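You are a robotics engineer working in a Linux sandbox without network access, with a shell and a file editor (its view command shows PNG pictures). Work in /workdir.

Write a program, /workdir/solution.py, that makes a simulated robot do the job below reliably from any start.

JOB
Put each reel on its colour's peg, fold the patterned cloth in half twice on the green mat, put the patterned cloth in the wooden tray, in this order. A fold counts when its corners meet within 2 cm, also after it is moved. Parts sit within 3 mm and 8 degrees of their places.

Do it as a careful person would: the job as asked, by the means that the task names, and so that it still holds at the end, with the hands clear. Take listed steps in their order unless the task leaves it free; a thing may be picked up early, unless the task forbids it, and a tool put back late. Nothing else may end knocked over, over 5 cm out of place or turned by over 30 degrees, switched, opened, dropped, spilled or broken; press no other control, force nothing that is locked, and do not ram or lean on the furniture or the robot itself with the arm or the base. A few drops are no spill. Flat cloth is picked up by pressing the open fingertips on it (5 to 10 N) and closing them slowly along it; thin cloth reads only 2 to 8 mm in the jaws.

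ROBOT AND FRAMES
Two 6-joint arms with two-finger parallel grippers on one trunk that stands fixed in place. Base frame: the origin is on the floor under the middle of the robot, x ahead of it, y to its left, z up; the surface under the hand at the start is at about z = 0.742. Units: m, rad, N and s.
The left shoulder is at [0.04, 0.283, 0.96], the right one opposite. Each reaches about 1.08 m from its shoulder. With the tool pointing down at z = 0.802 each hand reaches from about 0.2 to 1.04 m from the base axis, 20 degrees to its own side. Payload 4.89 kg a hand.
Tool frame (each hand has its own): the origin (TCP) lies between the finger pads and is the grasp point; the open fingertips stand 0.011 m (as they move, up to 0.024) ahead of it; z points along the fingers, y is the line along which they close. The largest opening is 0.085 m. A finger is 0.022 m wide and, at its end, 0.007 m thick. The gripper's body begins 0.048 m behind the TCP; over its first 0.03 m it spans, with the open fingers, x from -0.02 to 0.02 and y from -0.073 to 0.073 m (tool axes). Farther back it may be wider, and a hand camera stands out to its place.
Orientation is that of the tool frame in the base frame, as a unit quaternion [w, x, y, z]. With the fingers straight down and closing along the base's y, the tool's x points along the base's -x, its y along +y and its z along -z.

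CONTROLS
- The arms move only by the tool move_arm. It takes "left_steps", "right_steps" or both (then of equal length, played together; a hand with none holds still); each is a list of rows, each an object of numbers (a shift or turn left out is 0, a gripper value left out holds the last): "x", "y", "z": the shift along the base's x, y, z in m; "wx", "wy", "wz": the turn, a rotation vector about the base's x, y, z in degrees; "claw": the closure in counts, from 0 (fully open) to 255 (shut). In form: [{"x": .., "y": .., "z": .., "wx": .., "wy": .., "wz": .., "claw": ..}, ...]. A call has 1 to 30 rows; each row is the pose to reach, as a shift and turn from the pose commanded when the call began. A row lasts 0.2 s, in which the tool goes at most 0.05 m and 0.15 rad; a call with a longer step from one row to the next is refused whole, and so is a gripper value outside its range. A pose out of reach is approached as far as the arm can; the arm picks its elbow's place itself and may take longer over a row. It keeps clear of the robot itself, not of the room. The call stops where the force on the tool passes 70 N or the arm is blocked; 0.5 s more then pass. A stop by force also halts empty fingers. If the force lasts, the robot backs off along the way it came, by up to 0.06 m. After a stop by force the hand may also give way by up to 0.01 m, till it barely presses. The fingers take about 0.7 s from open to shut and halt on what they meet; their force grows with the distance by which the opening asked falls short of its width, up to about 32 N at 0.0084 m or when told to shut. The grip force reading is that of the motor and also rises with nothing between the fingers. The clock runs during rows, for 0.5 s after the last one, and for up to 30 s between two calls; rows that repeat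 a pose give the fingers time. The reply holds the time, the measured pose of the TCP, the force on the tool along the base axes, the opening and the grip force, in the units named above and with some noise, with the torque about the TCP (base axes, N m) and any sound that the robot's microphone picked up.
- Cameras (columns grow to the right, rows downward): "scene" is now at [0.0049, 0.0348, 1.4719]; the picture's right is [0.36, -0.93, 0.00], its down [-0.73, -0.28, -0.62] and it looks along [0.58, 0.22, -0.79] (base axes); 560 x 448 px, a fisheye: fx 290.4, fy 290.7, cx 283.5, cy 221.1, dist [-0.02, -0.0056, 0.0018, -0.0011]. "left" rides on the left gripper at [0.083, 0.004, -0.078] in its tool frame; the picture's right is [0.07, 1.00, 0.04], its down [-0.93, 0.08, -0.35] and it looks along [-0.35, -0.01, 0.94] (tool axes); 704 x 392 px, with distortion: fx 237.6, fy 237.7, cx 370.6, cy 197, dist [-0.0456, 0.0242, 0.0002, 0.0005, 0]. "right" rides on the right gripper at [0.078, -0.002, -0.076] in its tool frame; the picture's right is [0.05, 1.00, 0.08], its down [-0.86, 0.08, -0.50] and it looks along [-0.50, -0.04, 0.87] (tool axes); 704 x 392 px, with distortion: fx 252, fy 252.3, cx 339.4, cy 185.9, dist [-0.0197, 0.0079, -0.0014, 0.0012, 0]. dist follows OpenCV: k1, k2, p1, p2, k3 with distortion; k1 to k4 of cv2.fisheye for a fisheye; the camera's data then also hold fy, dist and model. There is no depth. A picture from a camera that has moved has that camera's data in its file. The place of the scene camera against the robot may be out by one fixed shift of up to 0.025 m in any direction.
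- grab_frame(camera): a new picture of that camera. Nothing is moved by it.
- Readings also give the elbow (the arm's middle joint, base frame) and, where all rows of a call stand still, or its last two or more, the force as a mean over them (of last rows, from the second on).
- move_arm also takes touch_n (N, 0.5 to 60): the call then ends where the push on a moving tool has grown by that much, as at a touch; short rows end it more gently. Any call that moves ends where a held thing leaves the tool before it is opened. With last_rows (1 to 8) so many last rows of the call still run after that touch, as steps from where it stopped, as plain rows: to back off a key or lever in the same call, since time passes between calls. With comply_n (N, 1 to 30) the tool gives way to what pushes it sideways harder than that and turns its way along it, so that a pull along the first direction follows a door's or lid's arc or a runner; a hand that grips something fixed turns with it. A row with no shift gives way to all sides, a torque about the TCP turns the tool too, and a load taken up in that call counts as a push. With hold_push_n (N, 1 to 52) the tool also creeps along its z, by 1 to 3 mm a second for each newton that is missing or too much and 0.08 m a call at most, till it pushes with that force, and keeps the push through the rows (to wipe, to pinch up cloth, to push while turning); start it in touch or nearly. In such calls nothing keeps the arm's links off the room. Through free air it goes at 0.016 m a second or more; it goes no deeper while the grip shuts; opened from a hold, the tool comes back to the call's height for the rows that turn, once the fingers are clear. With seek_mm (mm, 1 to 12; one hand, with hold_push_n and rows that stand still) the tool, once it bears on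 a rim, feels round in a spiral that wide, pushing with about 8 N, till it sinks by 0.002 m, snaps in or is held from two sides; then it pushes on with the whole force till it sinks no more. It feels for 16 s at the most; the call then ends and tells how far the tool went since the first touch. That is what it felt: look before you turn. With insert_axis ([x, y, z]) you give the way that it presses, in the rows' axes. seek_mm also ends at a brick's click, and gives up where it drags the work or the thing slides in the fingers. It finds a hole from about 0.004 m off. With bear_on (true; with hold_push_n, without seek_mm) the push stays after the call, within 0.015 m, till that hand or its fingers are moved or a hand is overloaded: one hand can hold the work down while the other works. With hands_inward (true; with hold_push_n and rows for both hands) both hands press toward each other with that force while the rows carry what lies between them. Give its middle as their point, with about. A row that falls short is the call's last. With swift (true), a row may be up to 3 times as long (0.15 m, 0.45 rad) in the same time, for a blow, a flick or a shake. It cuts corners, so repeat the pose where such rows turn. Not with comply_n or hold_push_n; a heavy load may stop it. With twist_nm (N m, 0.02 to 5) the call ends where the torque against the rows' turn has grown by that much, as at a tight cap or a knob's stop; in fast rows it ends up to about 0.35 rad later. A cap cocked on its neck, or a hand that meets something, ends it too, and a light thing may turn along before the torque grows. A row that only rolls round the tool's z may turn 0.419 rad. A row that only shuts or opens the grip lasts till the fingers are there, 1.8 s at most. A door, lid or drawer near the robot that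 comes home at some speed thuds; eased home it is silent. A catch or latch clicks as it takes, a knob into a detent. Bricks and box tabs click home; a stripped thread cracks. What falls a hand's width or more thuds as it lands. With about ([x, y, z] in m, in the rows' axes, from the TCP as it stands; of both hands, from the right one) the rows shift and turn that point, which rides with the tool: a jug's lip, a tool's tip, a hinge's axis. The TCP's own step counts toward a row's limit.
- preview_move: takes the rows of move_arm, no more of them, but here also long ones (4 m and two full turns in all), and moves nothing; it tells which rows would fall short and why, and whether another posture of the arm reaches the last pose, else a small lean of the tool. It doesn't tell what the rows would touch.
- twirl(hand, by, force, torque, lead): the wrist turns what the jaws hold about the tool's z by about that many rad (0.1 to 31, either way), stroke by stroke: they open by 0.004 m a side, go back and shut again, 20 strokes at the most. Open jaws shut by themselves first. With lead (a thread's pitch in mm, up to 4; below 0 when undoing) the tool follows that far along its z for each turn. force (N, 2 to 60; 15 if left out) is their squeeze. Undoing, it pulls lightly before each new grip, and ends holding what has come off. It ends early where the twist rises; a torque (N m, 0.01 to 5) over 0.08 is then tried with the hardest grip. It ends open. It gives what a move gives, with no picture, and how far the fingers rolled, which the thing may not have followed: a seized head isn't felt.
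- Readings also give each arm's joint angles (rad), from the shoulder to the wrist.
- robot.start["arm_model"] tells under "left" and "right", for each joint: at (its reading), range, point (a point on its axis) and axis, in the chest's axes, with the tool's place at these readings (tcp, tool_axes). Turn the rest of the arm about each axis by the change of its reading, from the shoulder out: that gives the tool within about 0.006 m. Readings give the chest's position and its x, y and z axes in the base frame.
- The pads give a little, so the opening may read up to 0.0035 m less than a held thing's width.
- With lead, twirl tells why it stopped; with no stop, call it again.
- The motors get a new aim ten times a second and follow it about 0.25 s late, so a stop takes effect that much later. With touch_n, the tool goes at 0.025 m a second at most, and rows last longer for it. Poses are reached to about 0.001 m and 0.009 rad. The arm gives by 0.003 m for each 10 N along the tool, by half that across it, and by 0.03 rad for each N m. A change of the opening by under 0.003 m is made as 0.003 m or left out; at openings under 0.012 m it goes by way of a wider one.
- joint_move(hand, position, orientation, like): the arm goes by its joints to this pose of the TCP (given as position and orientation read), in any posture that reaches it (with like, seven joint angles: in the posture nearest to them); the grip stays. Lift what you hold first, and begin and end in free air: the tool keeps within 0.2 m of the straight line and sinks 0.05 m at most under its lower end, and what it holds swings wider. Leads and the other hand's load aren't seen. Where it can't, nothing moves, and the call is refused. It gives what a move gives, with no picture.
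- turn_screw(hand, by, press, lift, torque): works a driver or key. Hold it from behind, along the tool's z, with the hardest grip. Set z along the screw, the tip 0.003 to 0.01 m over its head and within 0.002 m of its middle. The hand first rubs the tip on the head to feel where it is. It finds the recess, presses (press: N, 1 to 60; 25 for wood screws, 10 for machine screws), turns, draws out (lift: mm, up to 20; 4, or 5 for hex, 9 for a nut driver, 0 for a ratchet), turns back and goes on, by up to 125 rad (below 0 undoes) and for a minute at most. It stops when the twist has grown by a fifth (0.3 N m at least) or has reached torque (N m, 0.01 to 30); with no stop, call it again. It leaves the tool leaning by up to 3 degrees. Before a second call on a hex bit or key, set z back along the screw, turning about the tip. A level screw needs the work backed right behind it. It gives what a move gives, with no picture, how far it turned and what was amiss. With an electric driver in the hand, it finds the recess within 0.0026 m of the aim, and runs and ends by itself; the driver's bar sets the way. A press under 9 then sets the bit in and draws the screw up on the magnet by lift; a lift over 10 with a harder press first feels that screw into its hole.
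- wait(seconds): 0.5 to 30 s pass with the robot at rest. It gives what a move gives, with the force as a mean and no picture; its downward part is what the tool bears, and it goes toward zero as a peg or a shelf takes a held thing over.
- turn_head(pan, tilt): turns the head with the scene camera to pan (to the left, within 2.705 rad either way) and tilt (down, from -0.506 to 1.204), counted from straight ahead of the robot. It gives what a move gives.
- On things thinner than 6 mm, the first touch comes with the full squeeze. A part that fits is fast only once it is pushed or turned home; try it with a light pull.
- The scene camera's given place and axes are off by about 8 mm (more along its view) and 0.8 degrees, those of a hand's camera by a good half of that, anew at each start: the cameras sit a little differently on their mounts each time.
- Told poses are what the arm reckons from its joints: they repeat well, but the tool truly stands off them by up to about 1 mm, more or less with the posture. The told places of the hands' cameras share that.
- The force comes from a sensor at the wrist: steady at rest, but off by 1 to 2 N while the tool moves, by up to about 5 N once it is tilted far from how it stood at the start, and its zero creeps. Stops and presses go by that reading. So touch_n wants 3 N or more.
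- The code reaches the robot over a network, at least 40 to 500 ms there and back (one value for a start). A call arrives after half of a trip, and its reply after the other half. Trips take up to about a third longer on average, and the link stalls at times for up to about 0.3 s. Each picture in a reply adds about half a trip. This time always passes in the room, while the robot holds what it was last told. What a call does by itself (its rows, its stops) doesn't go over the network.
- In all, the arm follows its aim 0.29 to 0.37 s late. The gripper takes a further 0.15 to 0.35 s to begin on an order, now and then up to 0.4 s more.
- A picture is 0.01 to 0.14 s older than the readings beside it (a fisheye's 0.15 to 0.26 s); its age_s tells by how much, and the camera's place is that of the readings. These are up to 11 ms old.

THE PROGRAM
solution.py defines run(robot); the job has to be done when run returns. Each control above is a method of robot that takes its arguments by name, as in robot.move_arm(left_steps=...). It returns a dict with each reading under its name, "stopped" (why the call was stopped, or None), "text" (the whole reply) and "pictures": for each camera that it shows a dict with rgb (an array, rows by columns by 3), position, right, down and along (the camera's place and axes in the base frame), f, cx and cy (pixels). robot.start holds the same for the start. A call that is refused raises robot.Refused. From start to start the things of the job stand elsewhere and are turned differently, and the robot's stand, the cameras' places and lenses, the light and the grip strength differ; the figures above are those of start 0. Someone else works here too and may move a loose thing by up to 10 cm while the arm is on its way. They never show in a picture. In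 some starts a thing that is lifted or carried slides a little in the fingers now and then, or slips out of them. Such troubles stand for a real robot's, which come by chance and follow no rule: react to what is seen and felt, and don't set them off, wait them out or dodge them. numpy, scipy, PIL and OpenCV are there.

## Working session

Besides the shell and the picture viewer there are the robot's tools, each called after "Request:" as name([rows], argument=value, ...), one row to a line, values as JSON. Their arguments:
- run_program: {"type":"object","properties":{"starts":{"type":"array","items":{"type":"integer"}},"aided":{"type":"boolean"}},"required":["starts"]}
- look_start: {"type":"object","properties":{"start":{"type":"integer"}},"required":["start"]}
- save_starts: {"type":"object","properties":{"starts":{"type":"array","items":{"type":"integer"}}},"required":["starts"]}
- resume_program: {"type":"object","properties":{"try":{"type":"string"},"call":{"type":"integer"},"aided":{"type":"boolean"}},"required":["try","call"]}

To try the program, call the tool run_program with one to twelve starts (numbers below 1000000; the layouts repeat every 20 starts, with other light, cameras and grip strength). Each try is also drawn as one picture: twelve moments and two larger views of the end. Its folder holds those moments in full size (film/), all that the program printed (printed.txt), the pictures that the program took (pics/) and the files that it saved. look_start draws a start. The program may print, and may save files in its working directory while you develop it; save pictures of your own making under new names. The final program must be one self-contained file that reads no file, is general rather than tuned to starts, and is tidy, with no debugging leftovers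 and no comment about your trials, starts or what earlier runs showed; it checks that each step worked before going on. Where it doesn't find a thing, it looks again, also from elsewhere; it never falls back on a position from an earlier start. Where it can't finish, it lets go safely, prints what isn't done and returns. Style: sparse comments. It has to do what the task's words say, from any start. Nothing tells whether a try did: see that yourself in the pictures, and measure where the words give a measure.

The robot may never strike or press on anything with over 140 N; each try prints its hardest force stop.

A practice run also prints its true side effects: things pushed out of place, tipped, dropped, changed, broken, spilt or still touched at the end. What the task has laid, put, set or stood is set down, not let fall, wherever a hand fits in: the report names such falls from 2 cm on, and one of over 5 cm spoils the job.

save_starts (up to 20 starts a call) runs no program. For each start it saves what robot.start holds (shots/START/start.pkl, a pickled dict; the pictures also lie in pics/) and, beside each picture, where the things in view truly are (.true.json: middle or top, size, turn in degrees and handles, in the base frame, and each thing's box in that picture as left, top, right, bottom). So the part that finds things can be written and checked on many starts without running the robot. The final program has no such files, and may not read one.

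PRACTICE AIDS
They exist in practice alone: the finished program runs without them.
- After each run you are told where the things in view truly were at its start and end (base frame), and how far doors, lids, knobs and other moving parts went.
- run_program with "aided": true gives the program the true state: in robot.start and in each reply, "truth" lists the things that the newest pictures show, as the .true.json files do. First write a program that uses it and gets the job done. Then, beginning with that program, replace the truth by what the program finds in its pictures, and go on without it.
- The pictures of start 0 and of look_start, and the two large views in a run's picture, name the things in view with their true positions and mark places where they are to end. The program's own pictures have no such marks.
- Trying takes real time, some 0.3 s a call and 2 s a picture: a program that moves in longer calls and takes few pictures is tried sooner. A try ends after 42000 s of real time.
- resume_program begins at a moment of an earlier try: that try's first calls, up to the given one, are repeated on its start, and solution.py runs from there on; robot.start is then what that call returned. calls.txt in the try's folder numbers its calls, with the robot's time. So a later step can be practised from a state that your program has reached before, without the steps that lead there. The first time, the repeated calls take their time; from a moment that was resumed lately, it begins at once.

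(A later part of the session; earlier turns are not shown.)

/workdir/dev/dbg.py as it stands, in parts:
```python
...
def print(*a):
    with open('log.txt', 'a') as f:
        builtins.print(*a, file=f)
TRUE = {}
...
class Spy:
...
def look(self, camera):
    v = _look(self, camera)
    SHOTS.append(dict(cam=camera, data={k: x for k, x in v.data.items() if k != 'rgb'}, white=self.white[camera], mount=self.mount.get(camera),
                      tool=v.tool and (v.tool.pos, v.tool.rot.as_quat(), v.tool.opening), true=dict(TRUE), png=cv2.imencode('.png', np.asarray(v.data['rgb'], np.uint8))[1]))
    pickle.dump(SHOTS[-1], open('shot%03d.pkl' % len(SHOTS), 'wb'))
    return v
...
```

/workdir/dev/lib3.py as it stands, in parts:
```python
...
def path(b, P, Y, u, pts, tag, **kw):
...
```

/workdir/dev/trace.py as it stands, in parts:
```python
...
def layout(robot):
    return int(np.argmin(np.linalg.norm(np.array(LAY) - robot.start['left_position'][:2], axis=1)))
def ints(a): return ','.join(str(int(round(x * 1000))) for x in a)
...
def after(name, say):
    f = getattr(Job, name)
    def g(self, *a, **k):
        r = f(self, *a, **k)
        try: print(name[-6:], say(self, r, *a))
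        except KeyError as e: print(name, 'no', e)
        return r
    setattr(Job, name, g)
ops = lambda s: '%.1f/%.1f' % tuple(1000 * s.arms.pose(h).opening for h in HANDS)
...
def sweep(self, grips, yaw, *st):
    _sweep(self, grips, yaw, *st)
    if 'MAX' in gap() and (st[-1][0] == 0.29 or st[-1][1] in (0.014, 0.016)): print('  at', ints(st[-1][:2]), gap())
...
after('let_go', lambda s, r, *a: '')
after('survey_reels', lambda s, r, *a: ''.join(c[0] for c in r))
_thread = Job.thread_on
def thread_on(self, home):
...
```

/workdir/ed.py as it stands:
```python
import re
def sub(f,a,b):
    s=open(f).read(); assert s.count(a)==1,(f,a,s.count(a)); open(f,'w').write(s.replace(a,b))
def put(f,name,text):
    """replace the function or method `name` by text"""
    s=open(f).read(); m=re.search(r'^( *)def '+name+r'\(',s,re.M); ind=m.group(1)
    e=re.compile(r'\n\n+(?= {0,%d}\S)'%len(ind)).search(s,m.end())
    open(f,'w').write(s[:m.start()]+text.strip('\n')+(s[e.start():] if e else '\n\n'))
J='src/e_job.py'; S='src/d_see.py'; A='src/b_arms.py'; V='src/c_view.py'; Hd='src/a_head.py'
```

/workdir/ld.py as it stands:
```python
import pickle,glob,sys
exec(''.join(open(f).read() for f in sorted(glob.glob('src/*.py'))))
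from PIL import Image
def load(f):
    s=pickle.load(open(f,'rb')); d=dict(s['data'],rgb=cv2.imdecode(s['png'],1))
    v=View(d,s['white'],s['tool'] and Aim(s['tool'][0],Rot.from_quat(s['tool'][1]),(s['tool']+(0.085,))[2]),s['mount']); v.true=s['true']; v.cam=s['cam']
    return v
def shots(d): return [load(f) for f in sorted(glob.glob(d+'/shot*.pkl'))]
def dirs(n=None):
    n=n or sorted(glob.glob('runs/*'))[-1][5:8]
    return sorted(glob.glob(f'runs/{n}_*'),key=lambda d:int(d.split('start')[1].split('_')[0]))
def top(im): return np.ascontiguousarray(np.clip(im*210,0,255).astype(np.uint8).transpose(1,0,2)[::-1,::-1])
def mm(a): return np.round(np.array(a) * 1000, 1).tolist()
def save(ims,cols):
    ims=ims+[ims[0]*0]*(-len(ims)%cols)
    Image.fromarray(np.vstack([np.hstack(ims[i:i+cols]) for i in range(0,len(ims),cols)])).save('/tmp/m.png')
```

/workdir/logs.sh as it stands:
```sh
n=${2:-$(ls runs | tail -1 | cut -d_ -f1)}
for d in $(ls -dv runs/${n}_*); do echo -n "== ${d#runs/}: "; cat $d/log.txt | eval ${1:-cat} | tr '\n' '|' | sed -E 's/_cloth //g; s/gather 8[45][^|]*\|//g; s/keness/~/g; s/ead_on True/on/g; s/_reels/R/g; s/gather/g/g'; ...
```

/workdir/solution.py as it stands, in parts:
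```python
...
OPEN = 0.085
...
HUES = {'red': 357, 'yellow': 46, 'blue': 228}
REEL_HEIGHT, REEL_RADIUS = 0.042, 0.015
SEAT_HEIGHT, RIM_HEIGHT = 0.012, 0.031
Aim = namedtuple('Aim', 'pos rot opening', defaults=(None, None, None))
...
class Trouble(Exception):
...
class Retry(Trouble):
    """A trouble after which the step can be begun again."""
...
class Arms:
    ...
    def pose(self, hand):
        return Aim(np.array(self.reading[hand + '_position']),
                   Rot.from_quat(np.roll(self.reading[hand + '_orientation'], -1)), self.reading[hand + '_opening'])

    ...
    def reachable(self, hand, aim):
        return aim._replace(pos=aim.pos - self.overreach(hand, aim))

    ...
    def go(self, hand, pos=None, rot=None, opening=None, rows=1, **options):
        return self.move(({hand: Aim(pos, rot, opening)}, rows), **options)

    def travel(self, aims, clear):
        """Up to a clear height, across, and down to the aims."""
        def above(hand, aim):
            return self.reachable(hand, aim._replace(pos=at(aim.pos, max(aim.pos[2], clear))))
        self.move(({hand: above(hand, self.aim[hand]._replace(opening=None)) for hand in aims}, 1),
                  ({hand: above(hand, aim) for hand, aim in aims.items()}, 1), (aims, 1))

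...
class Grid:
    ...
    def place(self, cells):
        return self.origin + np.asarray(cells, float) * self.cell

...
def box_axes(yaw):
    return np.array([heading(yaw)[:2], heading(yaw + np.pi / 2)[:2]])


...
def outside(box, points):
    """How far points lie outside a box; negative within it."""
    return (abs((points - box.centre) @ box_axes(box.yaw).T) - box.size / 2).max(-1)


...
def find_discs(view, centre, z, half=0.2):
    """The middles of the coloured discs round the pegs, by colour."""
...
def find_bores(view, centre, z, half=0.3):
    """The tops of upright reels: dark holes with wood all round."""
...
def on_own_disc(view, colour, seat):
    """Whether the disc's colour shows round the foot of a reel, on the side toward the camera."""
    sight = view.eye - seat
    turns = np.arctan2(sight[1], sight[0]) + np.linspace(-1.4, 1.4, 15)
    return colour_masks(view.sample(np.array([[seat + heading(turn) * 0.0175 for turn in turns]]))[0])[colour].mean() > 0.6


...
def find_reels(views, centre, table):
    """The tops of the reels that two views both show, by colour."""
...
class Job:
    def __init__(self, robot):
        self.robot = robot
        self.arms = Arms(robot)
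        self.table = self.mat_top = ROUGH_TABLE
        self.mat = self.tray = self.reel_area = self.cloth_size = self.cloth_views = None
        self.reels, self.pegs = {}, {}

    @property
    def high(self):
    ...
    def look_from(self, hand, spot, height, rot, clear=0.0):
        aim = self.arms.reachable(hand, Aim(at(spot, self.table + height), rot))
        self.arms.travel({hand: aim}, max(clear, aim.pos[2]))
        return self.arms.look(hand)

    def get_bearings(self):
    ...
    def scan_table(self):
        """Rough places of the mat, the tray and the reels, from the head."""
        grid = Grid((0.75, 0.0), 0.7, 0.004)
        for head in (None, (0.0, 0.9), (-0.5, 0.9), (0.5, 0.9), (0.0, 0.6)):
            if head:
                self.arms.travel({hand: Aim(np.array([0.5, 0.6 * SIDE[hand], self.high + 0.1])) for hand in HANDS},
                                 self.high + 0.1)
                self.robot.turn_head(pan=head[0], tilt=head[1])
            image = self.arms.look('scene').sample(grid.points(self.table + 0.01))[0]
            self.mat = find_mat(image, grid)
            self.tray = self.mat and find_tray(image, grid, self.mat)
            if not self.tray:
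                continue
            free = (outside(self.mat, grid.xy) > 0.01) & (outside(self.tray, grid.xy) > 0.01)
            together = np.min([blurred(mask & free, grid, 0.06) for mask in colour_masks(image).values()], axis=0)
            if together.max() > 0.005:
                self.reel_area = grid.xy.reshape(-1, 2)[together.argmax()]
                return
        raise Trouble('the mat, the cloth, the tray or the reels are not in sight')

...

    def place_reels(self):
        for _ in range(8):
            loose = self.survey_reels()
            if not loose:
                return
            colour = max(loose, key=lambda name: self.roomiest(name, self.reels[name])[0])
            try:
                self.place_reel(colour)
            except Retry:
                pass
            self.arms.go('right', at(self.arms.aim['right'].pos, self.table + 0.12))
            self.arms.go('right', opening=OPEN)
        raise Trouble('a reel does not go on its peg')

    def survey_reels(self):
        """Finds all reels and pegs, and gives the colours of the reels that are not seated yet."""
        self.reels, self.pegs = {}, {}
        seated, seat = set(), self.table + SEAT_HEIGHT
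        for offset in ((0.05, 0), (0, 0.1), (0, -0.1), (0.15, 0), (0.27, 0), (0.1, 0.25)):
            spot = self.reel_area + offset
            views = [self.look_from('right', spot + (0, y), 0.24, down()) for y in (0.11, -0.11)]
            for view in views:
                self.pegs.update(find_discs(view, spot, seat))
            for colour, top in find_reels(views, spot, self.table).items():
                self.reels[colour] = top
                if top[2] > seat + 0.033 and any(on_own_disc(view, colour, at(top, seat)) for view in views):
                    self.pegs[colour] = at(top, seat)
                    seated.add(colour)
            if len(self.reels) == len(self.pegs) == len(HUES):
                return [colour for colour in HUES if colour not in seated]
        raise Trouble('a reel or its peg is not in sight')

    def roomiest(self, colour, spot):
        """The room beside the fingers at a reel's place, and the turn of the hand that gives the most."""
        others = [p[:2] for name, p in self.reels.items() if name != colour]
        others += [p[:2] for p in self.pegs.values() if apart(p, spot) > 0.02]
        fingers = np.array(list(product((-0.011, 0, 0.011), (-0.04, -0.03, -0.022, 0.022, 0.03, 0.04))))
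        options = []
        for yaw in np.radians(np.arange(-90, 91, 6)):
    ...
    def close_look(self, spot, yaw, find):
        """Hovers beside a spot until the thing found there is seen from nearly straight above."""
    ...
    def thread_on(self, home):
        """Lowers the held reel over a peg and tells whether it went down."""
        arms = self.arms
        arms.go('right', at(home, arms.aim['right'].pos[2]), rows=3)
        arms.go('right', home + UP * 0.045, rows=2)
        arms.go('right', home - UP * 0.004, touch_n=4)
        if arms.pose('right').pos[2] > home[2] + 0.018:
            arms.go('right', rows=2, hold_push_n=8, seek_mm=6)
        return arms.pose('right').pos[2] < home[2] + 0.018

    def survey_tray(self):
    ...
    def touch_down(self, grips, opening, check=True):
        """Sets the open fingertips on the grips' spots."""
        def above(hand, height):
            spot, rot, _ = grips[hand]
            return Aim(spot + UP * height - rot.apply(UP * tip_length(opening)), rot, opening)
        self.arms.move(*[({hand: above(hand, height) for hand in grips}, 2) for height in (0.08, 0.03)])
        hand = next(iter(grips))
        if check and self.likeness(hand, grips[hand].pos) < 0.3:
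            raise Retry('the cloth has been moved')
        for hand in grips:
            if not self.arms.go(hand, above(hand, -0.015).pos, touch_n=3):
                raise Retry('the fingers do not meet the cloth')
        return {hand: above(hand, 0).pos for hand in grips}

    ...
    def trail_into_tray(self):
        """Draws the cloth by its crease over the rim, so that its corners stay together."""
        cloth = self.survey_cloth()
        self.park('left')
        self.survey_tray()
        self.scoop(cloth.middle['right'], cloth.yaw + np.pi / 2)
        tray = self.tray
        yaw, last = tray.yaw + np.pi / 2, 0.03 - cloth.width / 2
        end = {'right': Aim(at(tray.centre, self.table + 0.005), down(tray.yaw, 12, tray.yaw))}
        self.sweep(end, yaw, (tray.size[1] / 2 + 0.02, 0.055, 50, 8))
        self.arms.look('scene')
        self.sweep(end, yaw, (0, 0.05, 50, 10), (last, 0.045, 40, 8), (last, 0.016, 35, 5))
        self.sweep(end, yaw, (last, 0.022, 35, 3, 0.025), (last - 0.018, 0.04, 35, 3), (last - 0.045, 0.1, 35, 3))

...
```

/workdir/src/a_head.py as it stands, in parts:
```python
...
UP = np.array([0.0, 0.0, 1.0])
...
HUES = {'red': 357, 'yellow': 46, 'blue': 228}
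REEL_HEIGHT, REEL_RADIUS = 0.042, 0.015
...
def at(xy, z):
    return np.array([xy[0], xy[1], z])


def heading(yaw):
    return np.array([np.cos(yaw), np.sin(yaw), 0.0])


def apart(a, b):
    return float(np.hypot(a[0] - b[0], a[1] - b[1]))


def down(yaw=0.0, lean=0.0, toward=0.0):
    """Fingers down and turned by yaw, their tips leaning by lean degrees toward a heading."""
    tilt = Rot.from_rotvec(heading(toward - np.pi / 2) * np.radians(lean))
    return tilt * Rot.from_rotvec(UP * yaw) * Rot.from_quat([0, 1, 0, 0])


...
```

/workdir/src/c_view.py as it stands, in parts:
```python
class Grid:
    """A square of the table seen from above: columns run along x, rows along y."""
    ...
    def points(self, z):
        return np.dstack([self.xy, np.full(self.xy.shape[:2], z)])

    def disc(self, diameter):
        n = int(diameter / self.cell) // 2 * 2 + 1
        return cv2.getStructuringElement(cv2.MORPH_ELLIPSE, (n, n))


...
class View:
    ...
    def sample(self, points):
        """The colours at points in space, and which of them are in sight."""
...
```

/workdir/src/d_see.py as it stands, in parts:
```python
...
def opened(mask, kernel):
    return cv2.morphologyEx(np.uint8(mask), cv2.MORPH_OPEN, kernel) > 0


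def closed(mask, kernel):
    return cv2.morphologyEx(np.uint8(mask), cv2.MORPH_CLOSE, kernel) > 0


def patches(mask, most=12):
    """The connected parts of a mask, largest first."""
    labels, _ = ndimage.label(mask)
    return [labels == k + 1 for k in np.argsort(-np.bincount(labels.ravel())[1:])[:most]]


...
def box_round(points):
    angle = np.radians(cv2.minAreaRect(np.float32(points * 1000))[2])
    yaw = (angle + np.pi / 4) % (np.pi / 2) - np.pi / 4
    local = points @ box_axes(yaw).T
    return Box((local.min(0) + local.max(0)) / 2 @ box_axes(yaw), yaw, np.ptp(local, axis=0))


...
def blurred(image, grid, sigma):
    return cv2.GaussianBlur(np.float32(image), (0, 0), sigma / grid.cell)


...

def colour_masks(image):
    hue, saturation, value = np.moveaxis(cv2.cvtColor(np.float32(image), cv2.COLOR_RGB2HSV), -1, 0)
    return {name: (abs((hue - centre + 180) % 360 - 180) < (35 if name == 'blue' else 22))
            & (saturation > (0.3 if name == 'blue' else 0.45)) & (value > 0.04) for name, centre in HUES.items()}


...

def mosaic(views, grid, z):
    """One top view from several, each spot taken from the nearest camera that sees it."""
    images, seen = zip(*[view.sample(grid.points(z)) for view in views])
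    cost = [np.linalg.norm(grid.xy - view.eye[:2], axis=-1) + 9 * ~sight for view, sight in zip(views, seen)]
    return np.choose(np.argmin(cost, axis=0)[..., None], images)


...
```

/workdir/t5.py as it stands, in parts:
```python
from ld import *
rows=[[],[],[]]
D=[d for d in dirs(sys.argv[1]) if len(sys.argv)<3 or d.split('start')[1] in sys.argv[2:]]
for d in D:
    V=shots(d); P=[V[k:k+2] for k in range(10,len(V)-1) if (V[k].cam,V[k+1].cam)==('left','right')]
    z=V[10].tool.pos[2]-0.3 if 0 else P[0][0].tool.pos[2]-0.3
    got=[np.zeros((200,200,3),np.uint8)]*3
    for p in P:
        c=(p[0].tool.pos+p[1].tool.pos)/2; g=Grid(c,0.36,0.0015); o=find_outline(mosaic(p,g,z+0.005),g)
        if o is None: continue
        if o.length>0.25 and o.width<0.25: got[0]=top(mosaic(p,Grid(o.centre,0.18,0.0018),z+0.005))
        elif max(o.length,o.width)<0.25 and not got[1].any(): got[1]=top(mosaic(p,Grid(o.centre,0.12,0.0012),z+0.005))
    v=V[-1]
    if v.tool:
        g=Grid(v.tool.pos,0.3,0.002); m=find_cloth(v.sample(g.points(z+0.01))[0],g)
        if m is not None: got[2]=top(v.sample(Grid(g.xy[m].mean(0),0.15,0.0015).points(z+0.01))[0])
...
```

View /tmp/m.png

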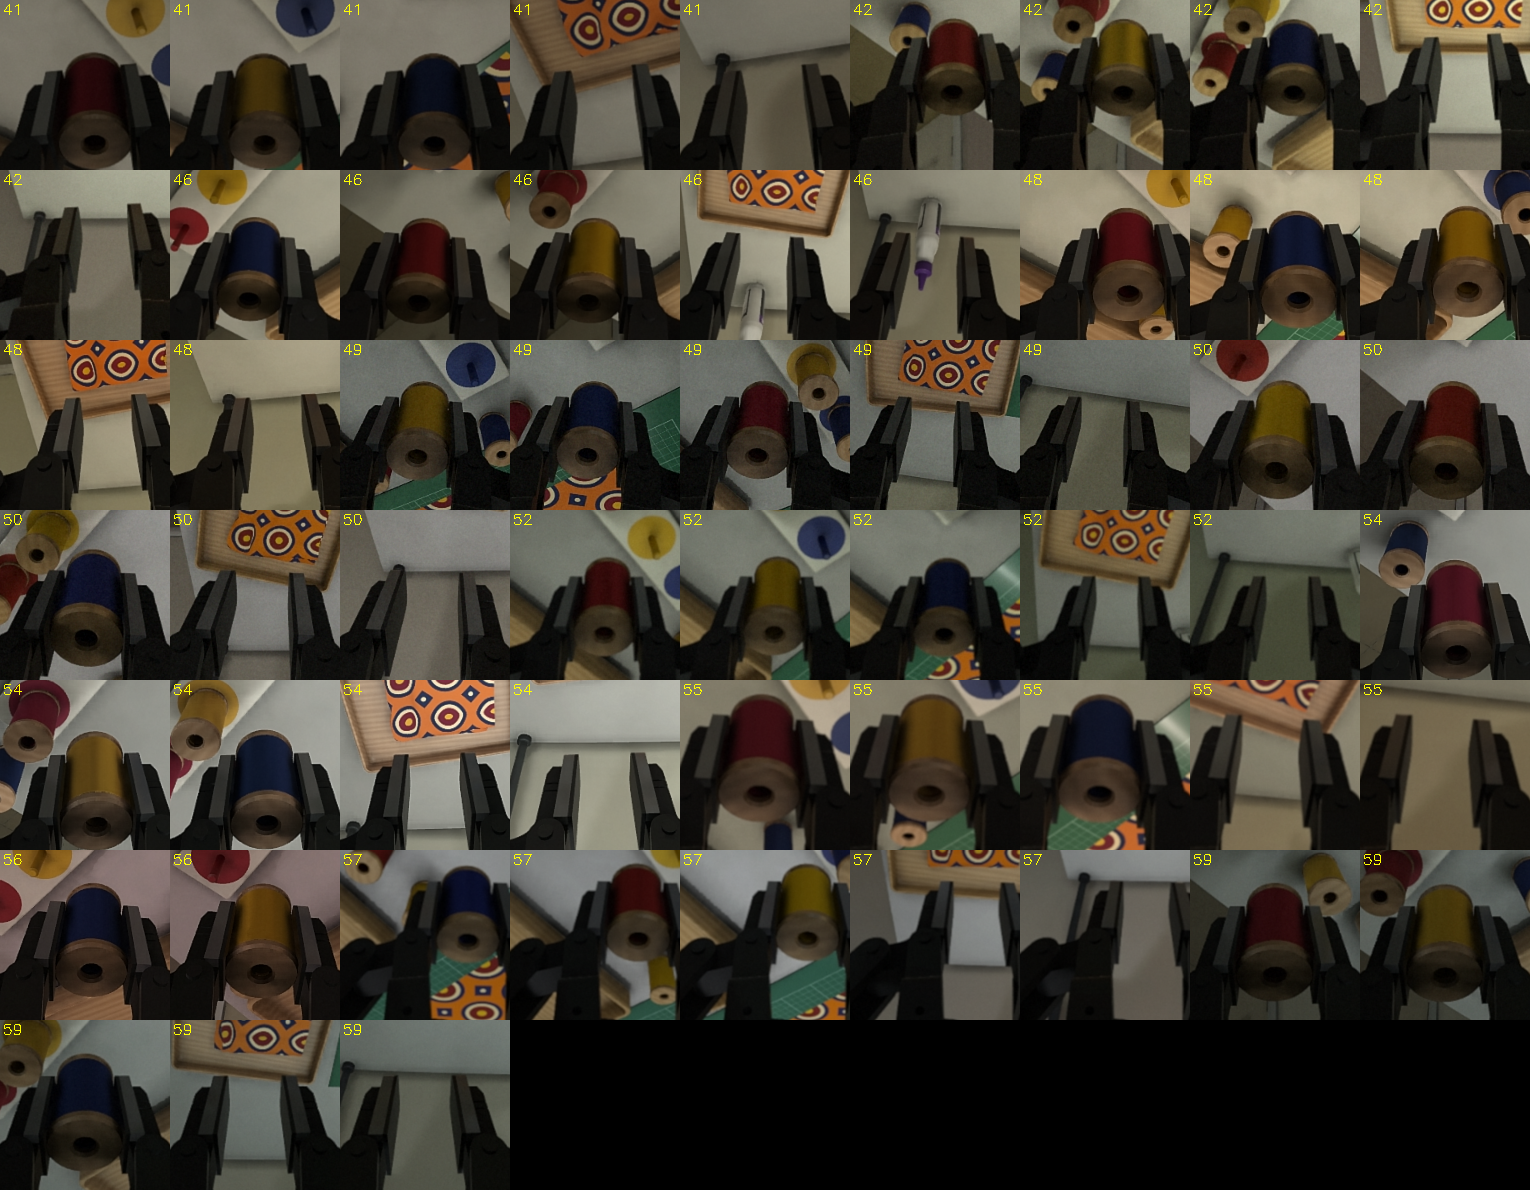

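```bash
cd /workdir && cat > t7.py <<'E'
from ld import *
def hsv(v,p):
    c,s=v.sample(np.array([p])); h=cv2.cvtColor(np.float32(c),cv2.COLOR_RGB2HSV)[0][s[0]]; h[:,0]=(h[:,0]+60)%360-60; return h
def st(h): return '%3d..%3d s%.2f..%.2f'%(*np.percentile(h[:,0],[10,90]),*np.percentile(h[:,1],[10,90])) if len(h) else '-'
for d in dirs('024')+dirs('023'):
    V=shots(d)
    if len(V)<16: continue
    T=V[14].true; tr=T['wooden tray']; c=np.array(tr.get('centre') or tr['top']); z=T['red thread reel']['foot_top_z'][0]
    out=['tray '+st(hsv(V[12],Grid(c,0.09,0.005).points(z+0.005).reshape(-1,3)))]
    for col in ('yellow','red'):
        H=[]
        for v in V[13:15]:
            r=v.true[col+' thread reel']; t=at(r['centre'],r['foot_top_z'][1]); s=v.eye-t; f=np.arctan2(s[1],s[0])
            H.append((np.hypot(*s[:2]),hsv(v,[t+heading(f+a)*0.012-UP*b for a in np.linspace(-.6,.6,7) for b in np.linspace(.018,.03,5)])))
        out.append(col+' '+st(max(H,key=lambda x:x[0])[1]))
    out.append('top '+st(hsv(v,[t+heading(a)*0.009 for a in np.linspace(0,6,20)])))
    print(d[5:],' | '.join(out))
E
python3 t7.py
```

```text
024_start41 tray  29.. 32 s0.30..0.38 | yellow  39.. 41 s0.81..0.84 | red  -6..  0 s0.71..0.76 | top  29.. 31 s0.30..0.32
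024_start42 tray  35.. 38 s0.27..0.36 | yellow  43.. 45 s0.80..0.84 | red   2..  6 s0.70..0.76 | top  33.. 36 s0.27..0.30
024_start46 tray  25.. 29 s0.25..0.34 | yellow  42.. 43 s0.86..0.89 | red  -1..  0 s0.74..0.76 | top  26.. 27 s0.28..0.31
024_start48 tray  24.. 28 s0.29..0.39 | yellow  40.. 41 s0.89..0.93 | red  -7.. -5 s0.76..0.80 | top  26.. 27 s0.36..0.39
024_start49 tray  25.. 30 s0.31..0.40 | yellow  39.. 41 s0.81..0.88 | red  -8.. -3 s0.74..0.81 | top  25.. 29 s0.35..0.38
024_start50 tray  32.. 36 s0.32..0.39 | yellow  45.. 46 s0.84..0.90 | red   4..  9 s0.73..0.84 | top  33.. 35 s0.37..0.40
024_start52 tray  32.. 34 s0.33..0.41 | yellow  43.. 44 s0.91..0.94 | red   0..  2 s0.73..0.77 | top  30.. 32 s0.35..0.38
024_start54 tray  23.. 25 s0.21..0.26 | yellow  37.. 39 s0.71..0.72 | red -13..-12 s0.68..0.70 | top  23.. 24 s0.22..0.23
024_start55 tray  18.. 22 s0.23..0.28 | yellow  37.. 38 s0.72..0.75 | red -10.. -8 s0.68..0.71 | top  18.. 20 s0.25..0.27
024_start56 tray  34.. 37 s0.31..0.35 | yellow  42.. 43 s0.79..0.83 | red  -4.. -1 s0.70..0.74 | top  34.. 36 s0.36..0.40
024_start57 tray  32.. 35 s0.33..0.42 | yellow  43.. 44 s0.92..0.95 | red   1..  3 s0.76..0.79 | top  31.. 32 s0.35..0.36
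024_start59 tray  26.. 30 s0.28..0.37 | yellow  40.. 41 s0.79..0.82 | red  -4.. -1 s0.68..0.73 | top  27.. 30 s0.33..0.36
023_start20 tray  25.. 26 s0.28..0.33 | yellow  39.. 41 s0.91..0.95 | red - | top -
023_start22 tray  29.. 32 s0.30..0.39 | yellow - | red - | top -
023_start23 tray  30.. 33 s0.31..0.34 | yellow  43.. 45 s0.92..0.97 | red   3..  5 s0.79..0.82 | top -
023_start24 tray  29.. 32 s0.31..0.39 | yellow - | red   2..  3 s0.77..0.79 | top  30.. 33 s0.45..0.49
023_start25 tray  32.. 34 s0.31..0.39 | yellow  42.. 44 s0.81..0.84 | red - | top -
023_start27 tray  29.. 32 s0.31..0.36 | yellow  41.. 43 s0.78..0.83 | red - | top -
023_start29 tray  29.. 33 s0.27..0.35 | yellow - | red   1..  3 s0.72..0.75 | top  31.. 33 s0.38..0.41
023_start34 tray  27.. 30 s0.25..0.32 | yellow  35.. 36 s0.77..0.79 | red - | top -
023_start36 tray  29.. 31 s0.26..0.31 | yellow  40.. 42 s0.82..0.89 | red - | top -
023_start38 tray  29.. 32 s0.31..0.35 | yellow - | red - | top -
023_start39 tray  22.. 26 s0.24..0.33 | yellow - | red  -2..  0 s0.72..0.78 | top  26.. 28 s0.35..0.39
```

```bash
cd /workdir && bash logs.sh "grep -v -e _reels -e ead_on -e keness" 024; python3 t5.py 024 41 42 46 48 49 50 52 54
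```

```text
== 024_start41: VAR (0.11, 0.05)|356,360,360,358 0.99 flat|g 1.5/1.5|361,180,355,174 0.97 f1 4,0 3,0|174,358,174,358 0.97 f1 1,4 1,3|171,295,179,303 0.96 f1 1,4 1,2|g 2.5/1.9|185,179,173,155 0.95 [0,11 3,5 10,-5] MAX 18 top 20|156,184,174,181 0.94 [-11,-2 -5,2 3,11] MAX 19 top 20|scoop 85.3/1.5|END [-12,0 -6,2 2,10] MAX 17 top 24|
== 024_start42: VAR (0, 0.06)|355,359,358,357 0.99 flat|g 1.5/1.5|358,179,357,173 0.97 f1 -1,1 -5,0|173,358,182,354 0.97 f1 -1,0 -1,-5|181,339,179,300 0.95 f1 0,-1 -1,-5|g 2.5/2.1|184,168,175,166 0.95 [-1,10 1,7 4,3] MAX 10 top 21|164,183,167,175 0.95 [-10,-3 -8,-1 -4,3] MAX 10 top 20|scoop 84.7/1.5|END [-8,-1 -7,-1 -5,1] MAX 8 top 25|
== 024_start46: VAR (0, 0.06)|357,359,361,356 0.99 flat|g 1.5/1.5|361,174,355,174 0.97 f1 2,1 -3,0|177,359,176,353 0.97 f1 -1,3 -1,-2|171,358,191,302 0.94 f1 1,3 0,-2|g 1.9/2.5|176,182,175,151 0.96 [4,7 6,1 3,2] MAX 8 top 21|148,173,178,178 0.94 [-7,4 0,6 -2,4] MAX 8 top 21|scoop 85.3/1.9|END [-4,4 0,4 -2,2] MAX 5 top 23|
== 024_start48: VAR (0.11, 0.06)|t 0,0,30 [0.4, -0.5, -0.9]|t 0,1,28 [0.1, -0.1, 0.8]|   STOP 141.1 stopped in row 2 (right hand): it sank and bears again, or is held from two sides; the commanded pose is now t|356,357,359,358 0.99 flat|g 1.4/1.4|363,176,355,177 0.98 f1 -2,-3 2,-3|175,357,177,357 0.97 f1 3,-2 2,3|172,292,176,303 0.97 f1 3,-1 4,2|g 2.5/2.5|175,174,177,162 0.96 [8,-1 7,-1 11,-1] MAX 11 top 20|158,170,174,180 0.95 [0,8 1,6 1,11] MAX 11 top 20|scoop 85.3/1.4|END [0,8 1,6 0,10] MAX 12 top 21|
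== 024_start49: VAR (0.11, 0.06)|355,358,361,358 0.99 flat|g 1.6/1.6|361,178,356,176 0.98 f1 3,-1 3,-2|174,359,178,357 0.97 f1 1,2 2,2|173,297,178,301 0.96 f1 2,2 2,2|g 2.0/2.7|177,166,178,163 0.95 [7,-1 6,-5 7,-4] MAX 8 top 12|156,176,166,178 0.95 [0,6 5,6 3,7] MAX 7 top 13|scoop 85.0/1.6|END [3,9 5,7 3,7] MAX 9 top 18|
== 024_start50: VAR (0.11, 0.06)|357,359,360,358 0.99 flat|g 1.6/1.6|363,180,356,175 0.97 f1 -2,-2 0,-2|179,360,177,356 0.97 f1 2,-2 2,0|179,291,172,306 0.97 f1 3,-3 1,-1|g 2.1/1.6|188,167,178,161 0.95 [-3,11 -7,12 5,1] MAX 16 top 15|162,186,166,176 0.95 [-12,-2 -14,-5 0,5] MAX 17 top 16|scoop 85.1/1.6|END [-10,-1 -16,-10 -4,2] MAX 18 top 17|
== 024_start52: VAR (0.11, 0.05)|357,358,361,357 0.99 flat|g 1.6/1.9|361,176,357,178 0.97 f1 3,1 -2,1|177,357,179,355 0.97 f1 -1,3 -1,-2|175,294,180,304 0.97 f1 0,2 0,-3|g 2.4/2.4|184,164,174,165 0.96 [5,7 7,2 7,-1] MAX 8 top 20|162,180,163,177 0.94 [-6,6 -1,8 2,8] MAX 8 top 20|scoop 84.8/1.6|END [-7,6 -2,8 2,7] MAX 9 top 19|
== 024_start54: VAR (0, 0.06)|t 0,0,30 [0.7, -0.3, -0.3]|   STOP 123.6 stopped in row 2 (right hand): it sank and bears again, or is held from two sides; the commanded pose is now t|357,358,360,358 0.99 flat|g 2.0/1.6|359,180,355,171 0.98 f1 1,0 -3,0|172,357,183,355 0.97 f1 0,0 0,-4|173,327,181,306 0.97 f1 1,1 -1,-4|g 2.4/2.0|181,175,175,160 0.96 [6,7 3,7 5,3] MAX 9 top 14|161,180,170,176 0.95 [-8,4 -7,1 -3,4] MAX 9 top 14|scoop 85.2/1.6|END [-6,10 -6,4 -4,4] MAX 11 top 19|
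== 024_start55: VAR (0, 0.06)|355,356,360,357 0.99 flat|g 1.5/1.5|362,177,354,172 0.98 f1 0,-2 1,-2|175,357,182,359 0.97 f1 1,0 2,-1|173,325,181,306 0.97 f1 2,0 1,0|g 1.9/2.2|173,176,180,150 0.95 [12,-2 11,-3 15,-9] MAX 17 top 30|148,172,175,179 0.94 [5,11 5,10 12,13] MAX 17 top 30|scoop 85.1/1.9|END [9,14 5,7 9,12] MAX 16 top 24|
== 024_start56: VAR (0.11, 0.06)|   STOP 202.1 stopped in row 8 (right hand): the held thing left the tool; the commanded pose is now the measured one|Not done: reels on their pegs, first fold, second fold, cloth in the tray (a reel or its peg is not in sight).|let_go |END flat|
== 024_start57: VAR (0.11, 0.05)|355,358,360,357 0.99 flat|g 1.9/1.7|361,179,355,174 0.98 f1 -1,-1 -2,-1|175,359,181,356 0.97 f1 1,-1 1,-2|175,296,179,296 0.96 f1 1,-2 4,-1|g 2.4/2.4|180,171,177,161 0.95 [8,4 7,3 10,0] MAX 10 top 16|155,178,166,175 0.94 [-4,7 -4,6 -1,9] MAX 9 top 16|scoop 85.2/1.9|END [-2,12 -4,8 -2,9] MAX 12 top 25|
== 024_start59: VAR (0, 0.06)|356,359,361,357 0.99 flat|g 2.0/2.0|360,179,356,175 0.97 f1 3,-1 1,-1|173,359,179,357 0.97 f1 1,3 1,1|171,336,184,305 0.96 f1 3,1 2,0|g 2.4/2.4|176,177,178,150 0.95 [1,1 -1,-1 7,-5] MAX 8 top 13|146,177,177,177 0.95 [-1,1 1,-1 6,7] MAX 9 top 13|scoop 84.7/1.1|END [0,0 -2,-6 1,4] MAX 10 top 17|
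```

View /tmp/m.png

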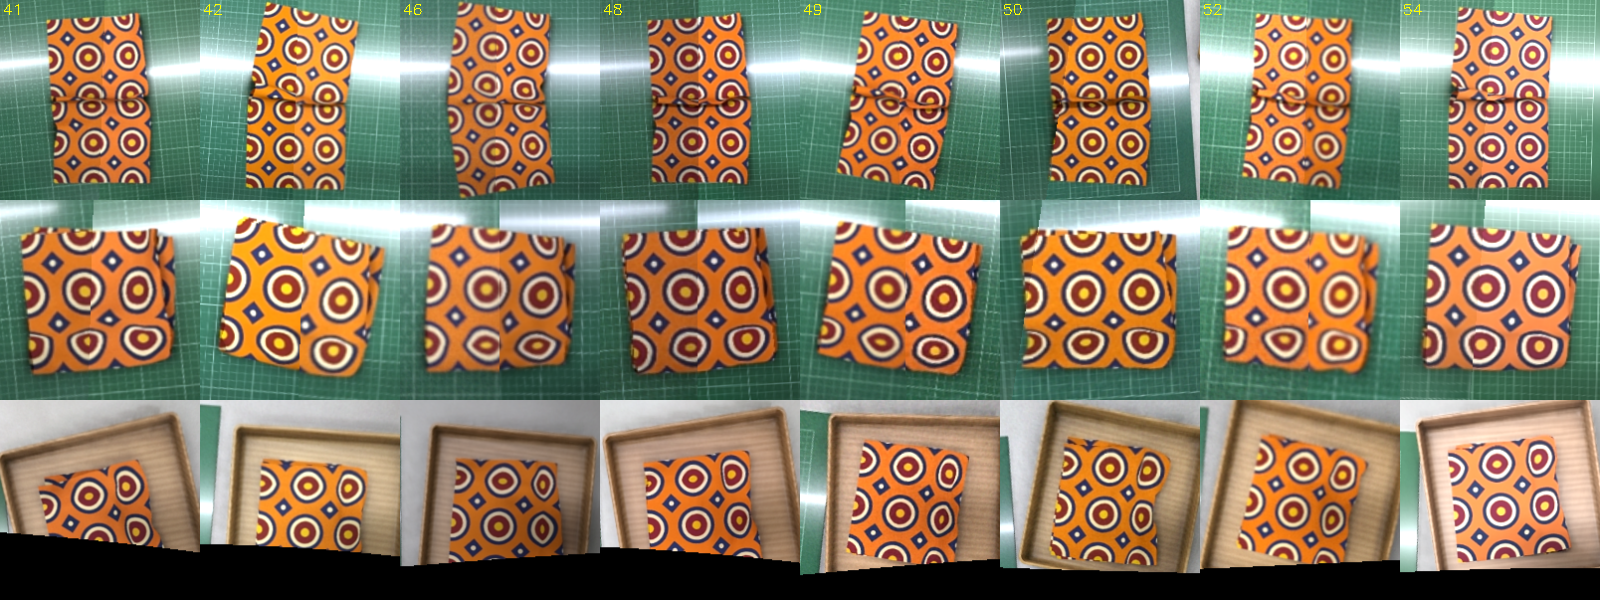

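```bash
cd /workdir && grep -c "def right_reel" src/e_job.py; cp -r src src_024 2>/dev/null; cat > /tmp/e.py <<'E'
from ed import *
sub(S,"def colour_masks(image):","def colour_masks(image, vivid=0.45):")
sub(S,"(0.3 if name == 'blue' else 0.45)","(0.3 if name == 'blue' else vivid)")
sub(S,"def mosaic(views",'''def find_threads(view, colour, centre, z, half=0.3):
    """Patches of thread as large as the side of a reel, each as x, y and the heading of its axis."""
    grid = Grid(centre, half, 0.0007)
    mask = colour_masks(blurred(view.sample(grid.points(z))[0], grid, 0.0007), 0.53)[colour]
    threads = []
    for patch in patches(opened(closed(mask, grid.disc(0.004)), grid.disc(0.012)), 40):
        box = box_round(grid.xy[patch])
        width, length = sorted(box.size)
        if 0.018 < width < 0.036 and 0.028 < length < 0.05 and patch.sum() * grid.cell ** 2 > 0.7 * width * length:
            threads.append(np.append(box.centre, half_turn(box.yaw + np.pi / 2 * box.size.argmax())))
    return threads


def find_fallen(views, colour, centre, table):
    """The middles of the things that two views both show like a reel on its side."""
    z = table + REEL_RADIUS
    return [at(np.mean(pair, axis=0), z) for pair in product(*[find_threads(view, colour, centre, z) for view in views])
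            if apart(*pair) < 0.015]


def mosaic(views''')
sub(Hd,"def down(yaw",'''def half_turn(yaw):
    """The heading of the same line, within a quarter turn of straight ahead."""
    return (yaw + np.pi / 2) % np.pi - np.pi / 2


def down(yaw''')
E
python3 - <<'E'
import sys; sys.path.insert(0,'/workdir'); exec(open('/tmp/e.py').read())
E
cat > t7.py <<'E'
from ld import *
import time
for d in dirs('024'):
    V=shots(d); z=V[14].true['red thread reel']['foot_top_z'][0]
    P=[V[k:k+2] for k in range(11,len(V)-1) if V[k].cam==V[k+1].cam=='right' and abs(V[k].tool.pos[1]-V[k+1].tool.pos[1]-0.22)<0.01 and abs(V[k].tool.pos[0]-V[k+1].tool.pos[0])<0.02]
    for p in (P[-6:] if '56' in d else P[:1]):
        c=(p[0].tool.pos+p[1].tool.pos)/2; t=time.time()
        print(d[5:],mm(c[:2]),{col:[np.round(1000*(x[:2]-p[1].true[col+' thread reel']['centre'][:2])).astype(int).tolist() for x in find_fallen(p,col,c,z)] for col in HUES},'%.1f'%(time.time()-t))
E
python3 t7.py
```

```text
0
024_start41 [544.0, -72.0] {'red': [[-74, -58]], 'yellow': [[-137, 99]], 'blue': [[-32, 195]]} 0.9
024_start42 [551.9, -295.8] {'red': [], 'yellow': [], 'blue': []} 0.7
024_start46 [599.6, -248.2] {'red': [], 'yellow': [[-3, 317], [35, 287], [66, 325]], 'blue': []} 0.7
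024_start48 [563.6, -308.3] {'red': [], 'yellow': [], 'blue': []} 0.7
024_start49 [628.0, -344.2] {'red': [], 'yellow': [], 'blue': []} 0.7
024_start50 [664.2, -196.3] {'red': [], 'yellow': [], 'blue': []} 0.7
024_start52 [560.1, -248.1] {'red': [], 'yellow': [[27, 130], [96, 126], [-41, 135], [-9, 98], [60, 94]], 'blue': []} 0.7
024_start54 [716.2, -336.0] {'red': [], 'yellow': [], 'blue': []} 0.7
024_start55 [555.8, -360.2] {'red': [], 'yellow': [], 'blue': []} 0.6
024_start56 [643.6, -172.4] {'red': [], 'yellow': [[-35, 115], [34, 122]], 'blue': []} 0.7
024_start56 [643.8, -172.2] {'red': [], 'yellow': [[-3, 1], [53, 256], [122, 263]], 'blue': []} 0.7
024_start56 [643.8, -172.2] {'red': [[6, -4]], 'yellow': [[-3, 1], [53, 256], [122, 263]], 'blue': []} 0.7
024_start56 [593.7, -72.0] {'red': [[9, -6]], 'yellow': [[45, 329], [14, 292], [114, 336], [82, 299], [51, 261]], 'blue': []} 0.7
024_start56 [593.8, -272.4] {'red': [[4, -3]], 'yellow': [], 'blue': []} 0.7
024_start56 [744.0, -172.1] {'red': [[3, -2]], 'yellow': [[58, 256], [126, 262], [195, 268], [7, 0]], 'blue': []} 0.7
024_start57 [599.6, -288.5] {'red': [], 'yellow': [], 'blue': []} 0.7
024_start59 [712.0, -335.9] {'red': [], 'yellow': [], 'blue': []} 0.7
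```

```bash
cd /workdir && cat > /tmp/e.py <<'E'
from ed import *
sub(J,"self.reels, self.pegs = {}, {}\n\n","self.reels, self.pegs, self.threaded = {}, {}, set()\n\n")
put(J,'place_reels','''
    def place_reels(self):
        for _ in range(12):
            loose = self.survey_reels()
            if not loose:
                return
            fallen = [colour for colour in loose if self.reels[colour][2] < self.table + 2 * REEL_RADIUS]
            with suppress(Retry):
                if fallen:
                    self.right_reel(fallen[0])
                else:
                    self.place_reel(max(loose, key=lambda colour: self.roomiest(colour, self.reels[colour])))
            self.arms.go('right', at(self.arms.aim['right'].pos, self.table + 0.12))
            self.arms.go('right', rot=down(), opening=OPEN)
        raise Trouble('a reel does not go on its peg')
''')
put(J,'survey_reels','''
    def survey_reels(self):
        """Finds all reels and pegs, and gives the colours of the reels that are not seated yet."""
        self.pegs = {}
        upright, fallen, seated, seat = {}, {}, set(), self.table + SEAT_HEIGHT
        for offset in ((0.05, 0), (0.27, 0), (0, 0.1), (0, -0.1), (0.15, 0), (0.1, 0.25)):
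            spot = self.reel_area + offset
            views = [self.look_from('right', spot + (0, y), 0.24, down()) for y in (0.11, -0.11)]
            for view in views:
                self.pegs.update(find_discs(view, spot, seat))
            for colour, top in find_reels(views, spot, self.table).items():
                upright[colour] = top
                if top[2] > seat + 0.033 and any(on_own_disc(view, colour, at(top, seat)) for view in views):
                    self.pegs[colour] = at(top, seat)
                    seated.add(colour)
            for colour in HUES.keys() - upright.keys():
                for middle in find_fallen(views, colour, spot, self.table):
                    if outside(self.mat, middle[:2]) > -0.04 and apart(middle, self.pegs.get(colour, middle)) > 0.012:
                        fallen[colour] = middle
            self.reels = {**fallen, **upright}
            if len(self.reels) == len(self.pegs) == len(HUES):
                return [colour for colour in HUES if colour not in seated & self.threaded]
        raise Trouble('a reel or its peg is not in sight')
''')
put(J,'roomiest','''
    def room(self, colour, spot, yaw):
        """The room beside the open fingers at a reel's place."""
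        others = [place[:2] for name, place in self.reels.items() if name != colour]
        others += [peg[:2] for peg in self.pegs.values() if apart(peg, spot) > 0.02]
        fingers = np.array(list(product((-0.011, 0, 0.011), (-0.04, -0.03, -0.022, 0.022, 0.03, 0.04))))
        points = spot[:2] + fingers @ box_axes(yaw)
        to_rim = abs(outside(self.tray, points) + 0.004).min() - 0.004
        return min(np.linalg.norm(points[:, None] - others, axis=-1).min() - REEL_RADIUS, to_rim, 0.02)

    def roomiest(self, colour, spot):
        """The most room that any turn of the hand gives, and that turn."""
        return max((self.room(colour, spot, yaw) - 0.002 * abs(yaw), yaw) for yaw in np.radians(np.arange(-90, 91, 6)))
''')
put(J,'place_reel','''
    def lift_reel(self):
        """Shuts the jaws gently, then firmly, and lifts the reel between them."""
        arms = self.arms
        wide = arms.pose('right').opening
        arms.go('right', opening=wide - 0.013, rows=2)
        arms.go('right', opening=0.0, rows=3)
        if arms.pose('right').opening < 0.018:
            arms.go('right', opening=wide, rows=3)
            raise Retry('the fingers do not hold the reel')
        arms.go('right', at(arms.aim['right'].pos, self.table + 0.11), rows=4)

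    def place_reel(self, colour):
        arms, known = self.arms, self.reels[colour]
        yaw = self.roomiest(colour, known)[1]
        arms.travel({'right': Aim(at(known, self.table + 0.11), down(yaw), 0.046)}, self.table + 0.11)
        top = self.close_look(known, yaw, lambda view: find_bores(view, known, known[2], 0.025))
        if top is None:
            raise Retry('the reel has been moved')
        grasp = top - UP * GRIP_DEPTH
        arms.go('right', top + UP * 0.035)
        if arms.go('right', grasp, touch_n=5):
            raise Retry('the fingers do not get round the reel')
        self.lift_reel()
        seat = self.pegs[colour]
        peg = self.close_look(seat, self.roomiest(colour, seat)[1], lambda view: [
            spot for name, spot in find_discs(view, seat, seat[2], 0.05).items() if name == colour])
        if peg is not None and self.thread_on(peg + UP * (REEL_HEIGHT - GRIP_DEPTH)):
            self.threaded.add(colour)
        else:
            arms.travel({'right': Aim(grasp + UP * 0.02, down(yaw))}, self.table + 0.11)
            arms.go('right', grasp - UP * 0.003, touch_n=4)
        arms.go('right', opening=0.042, rows=3)

    def right_reel(self, colour):
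        """Stands a fallen reel up in the empty tray; one that lies hemmed in is first laid there by its ends."""
        arms, known = self.arms, self.reels[colour]
        thread = self.close_look(known, 0, lambda view: find_threads(view, colour, known, known[2], 0.06))
        if thread is None:
            raise Retry('the reel has been moved')
        axis, across = thread[2], half_turn(thread[2] + np.pi / 2)
        if self.room(colour, thread, axis) < min(0.003, self.room(colour, thread, across)):
            take, put, opening = down(across), down(-np.pi / 2), 0.06
        else:
            take, put, opening = down(axis, 20, axis), down(-1.48, -70, -1.48), 0.046
        arms.travel({'right': Aim(at(thread, self.table + 0.075), take, opening)}, self.table + 0.11)
        spot = thread[:2] - take.apply(UP * 0.027)[:2]
        arms.go('right', at(spot, self.table + 0.065))
        arms.go('right', at(spot, self.table + 0.015), touch_n=4)
        arms.go('right', arms.aim['right'].pos + UP * 0.004)
        self.lift_reel()
        spot = self.tray.centre + (-0.05, 0.04)
        arms.travel({'right': arms.reachable('right', Aim(at(spot, self.table + 0.06), put))}, self.table + 0.13)
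        arms.go('right', at(arms.aim['right'].pos, self.table + 0.022), touch_n=4)
        arms.go('right', opening=arms.pose('right').opening + 0.005, rows=3)
        arms.go('right', opening=0.065, rows=3)
''')
sub(J,"arms.go('right', home - UP * 0.004, touch_n=4)","arms.go('right', home - UP * 0.007, touch_n=4)")
sub(Hd,"REEL_HEIGHT, REEL_RADIUS = 0.042, 0.015","REEL_HEIGHT, REEL_RADIUS, GRIP_DEPTH = 0.042, 0.015, 0.008")
sub(J,"        self.arms.look('scene')\n        self.sweep(end, yaw, (0, 0.05","        self.sweep(end, yaw, (0, 0.05")
sub(J,"< 0.3:\n            raise Retry('the cloth has been moved')","< 0.6:\n            raise Retry('the cloth has been moved')")
E
PYTHONPATH=. python3 /tmp/e.py
cat > dev/f5.py <<'E'

def run(robot):
    """lay one reel down somewhere, then do the reels"""
    job = Job(Spy(robot)); k = layout(robot); arms = job.arms
    def state(c):
        r = TRUE[c + ' thread reel']; return '%s z%d tilt %s' % (ints(r['centre'][:2]), 1000 * (r['foot_top_z'][0] - job.table), r['tilt'])
    try:
        job.get_bearings(); job.survey_tray(); job.survey_reels()
        colour = list(HUES)[k % 3]; known = job.reels[colour]
        yaw = job.roomiest(colour, known)[1]
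        arms.travel({'right': Aim(at(known, job.table + 0.11), down(yaw), 0.046)}, job.table + 0.11)
        job.survey_reels(); known = job.reels[colour]; yaw = job.roomiest(colour, known)[1]
        arms.travel({'right': Aim(at(known, job.table + 0.09), down(yaw), 0.046)}, job.table + 0.11)
        arms.go('right', known - UP * 0.008, touch_n=5); job.lift_reel()
        y2 = [-1.2, -0.6, -1.5, 1.2][k % 4]
        spot = [known[:2], job.tray.centre + (-0.03, 0), (known[:2] + job.pegs[colour][:2]) / 2][k // 3 % 3]
        arms.travel({'right': Aim(at(spot, job.table + 0.08), down(y2, -50, y2))}, job.table + 0.12)
        arms.go('right', opening=0.06, rows=3)
        arms.go('right', at(spot, job.table + 0.13), down(), OPEN)
        after('right_reel', lambda s, r, c: (s.arms.look('right') and state(c), s.arms.reading['right_joint angles']))
        after('survey_reels', lambda s, r: state(colour))
        after('lift_reel', lambda s, r: ops(s))
        after('close_look', lambda s, r, *a: r if r is None else ints(r))
        job.place_reels(); print('END', [state(c) for c in HUES])
    except Exception:
        import traceback; print([l.strip()[:90] for l in traceback.format_exc().split('\n') if l.strip()[:1] not in '~^F'][-5:])
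E
cat src/*.py dev/dbg.py dev/trace.py dev/f5.py > solution.py; python3 -c "import solution"
```

```text
(no output)
```

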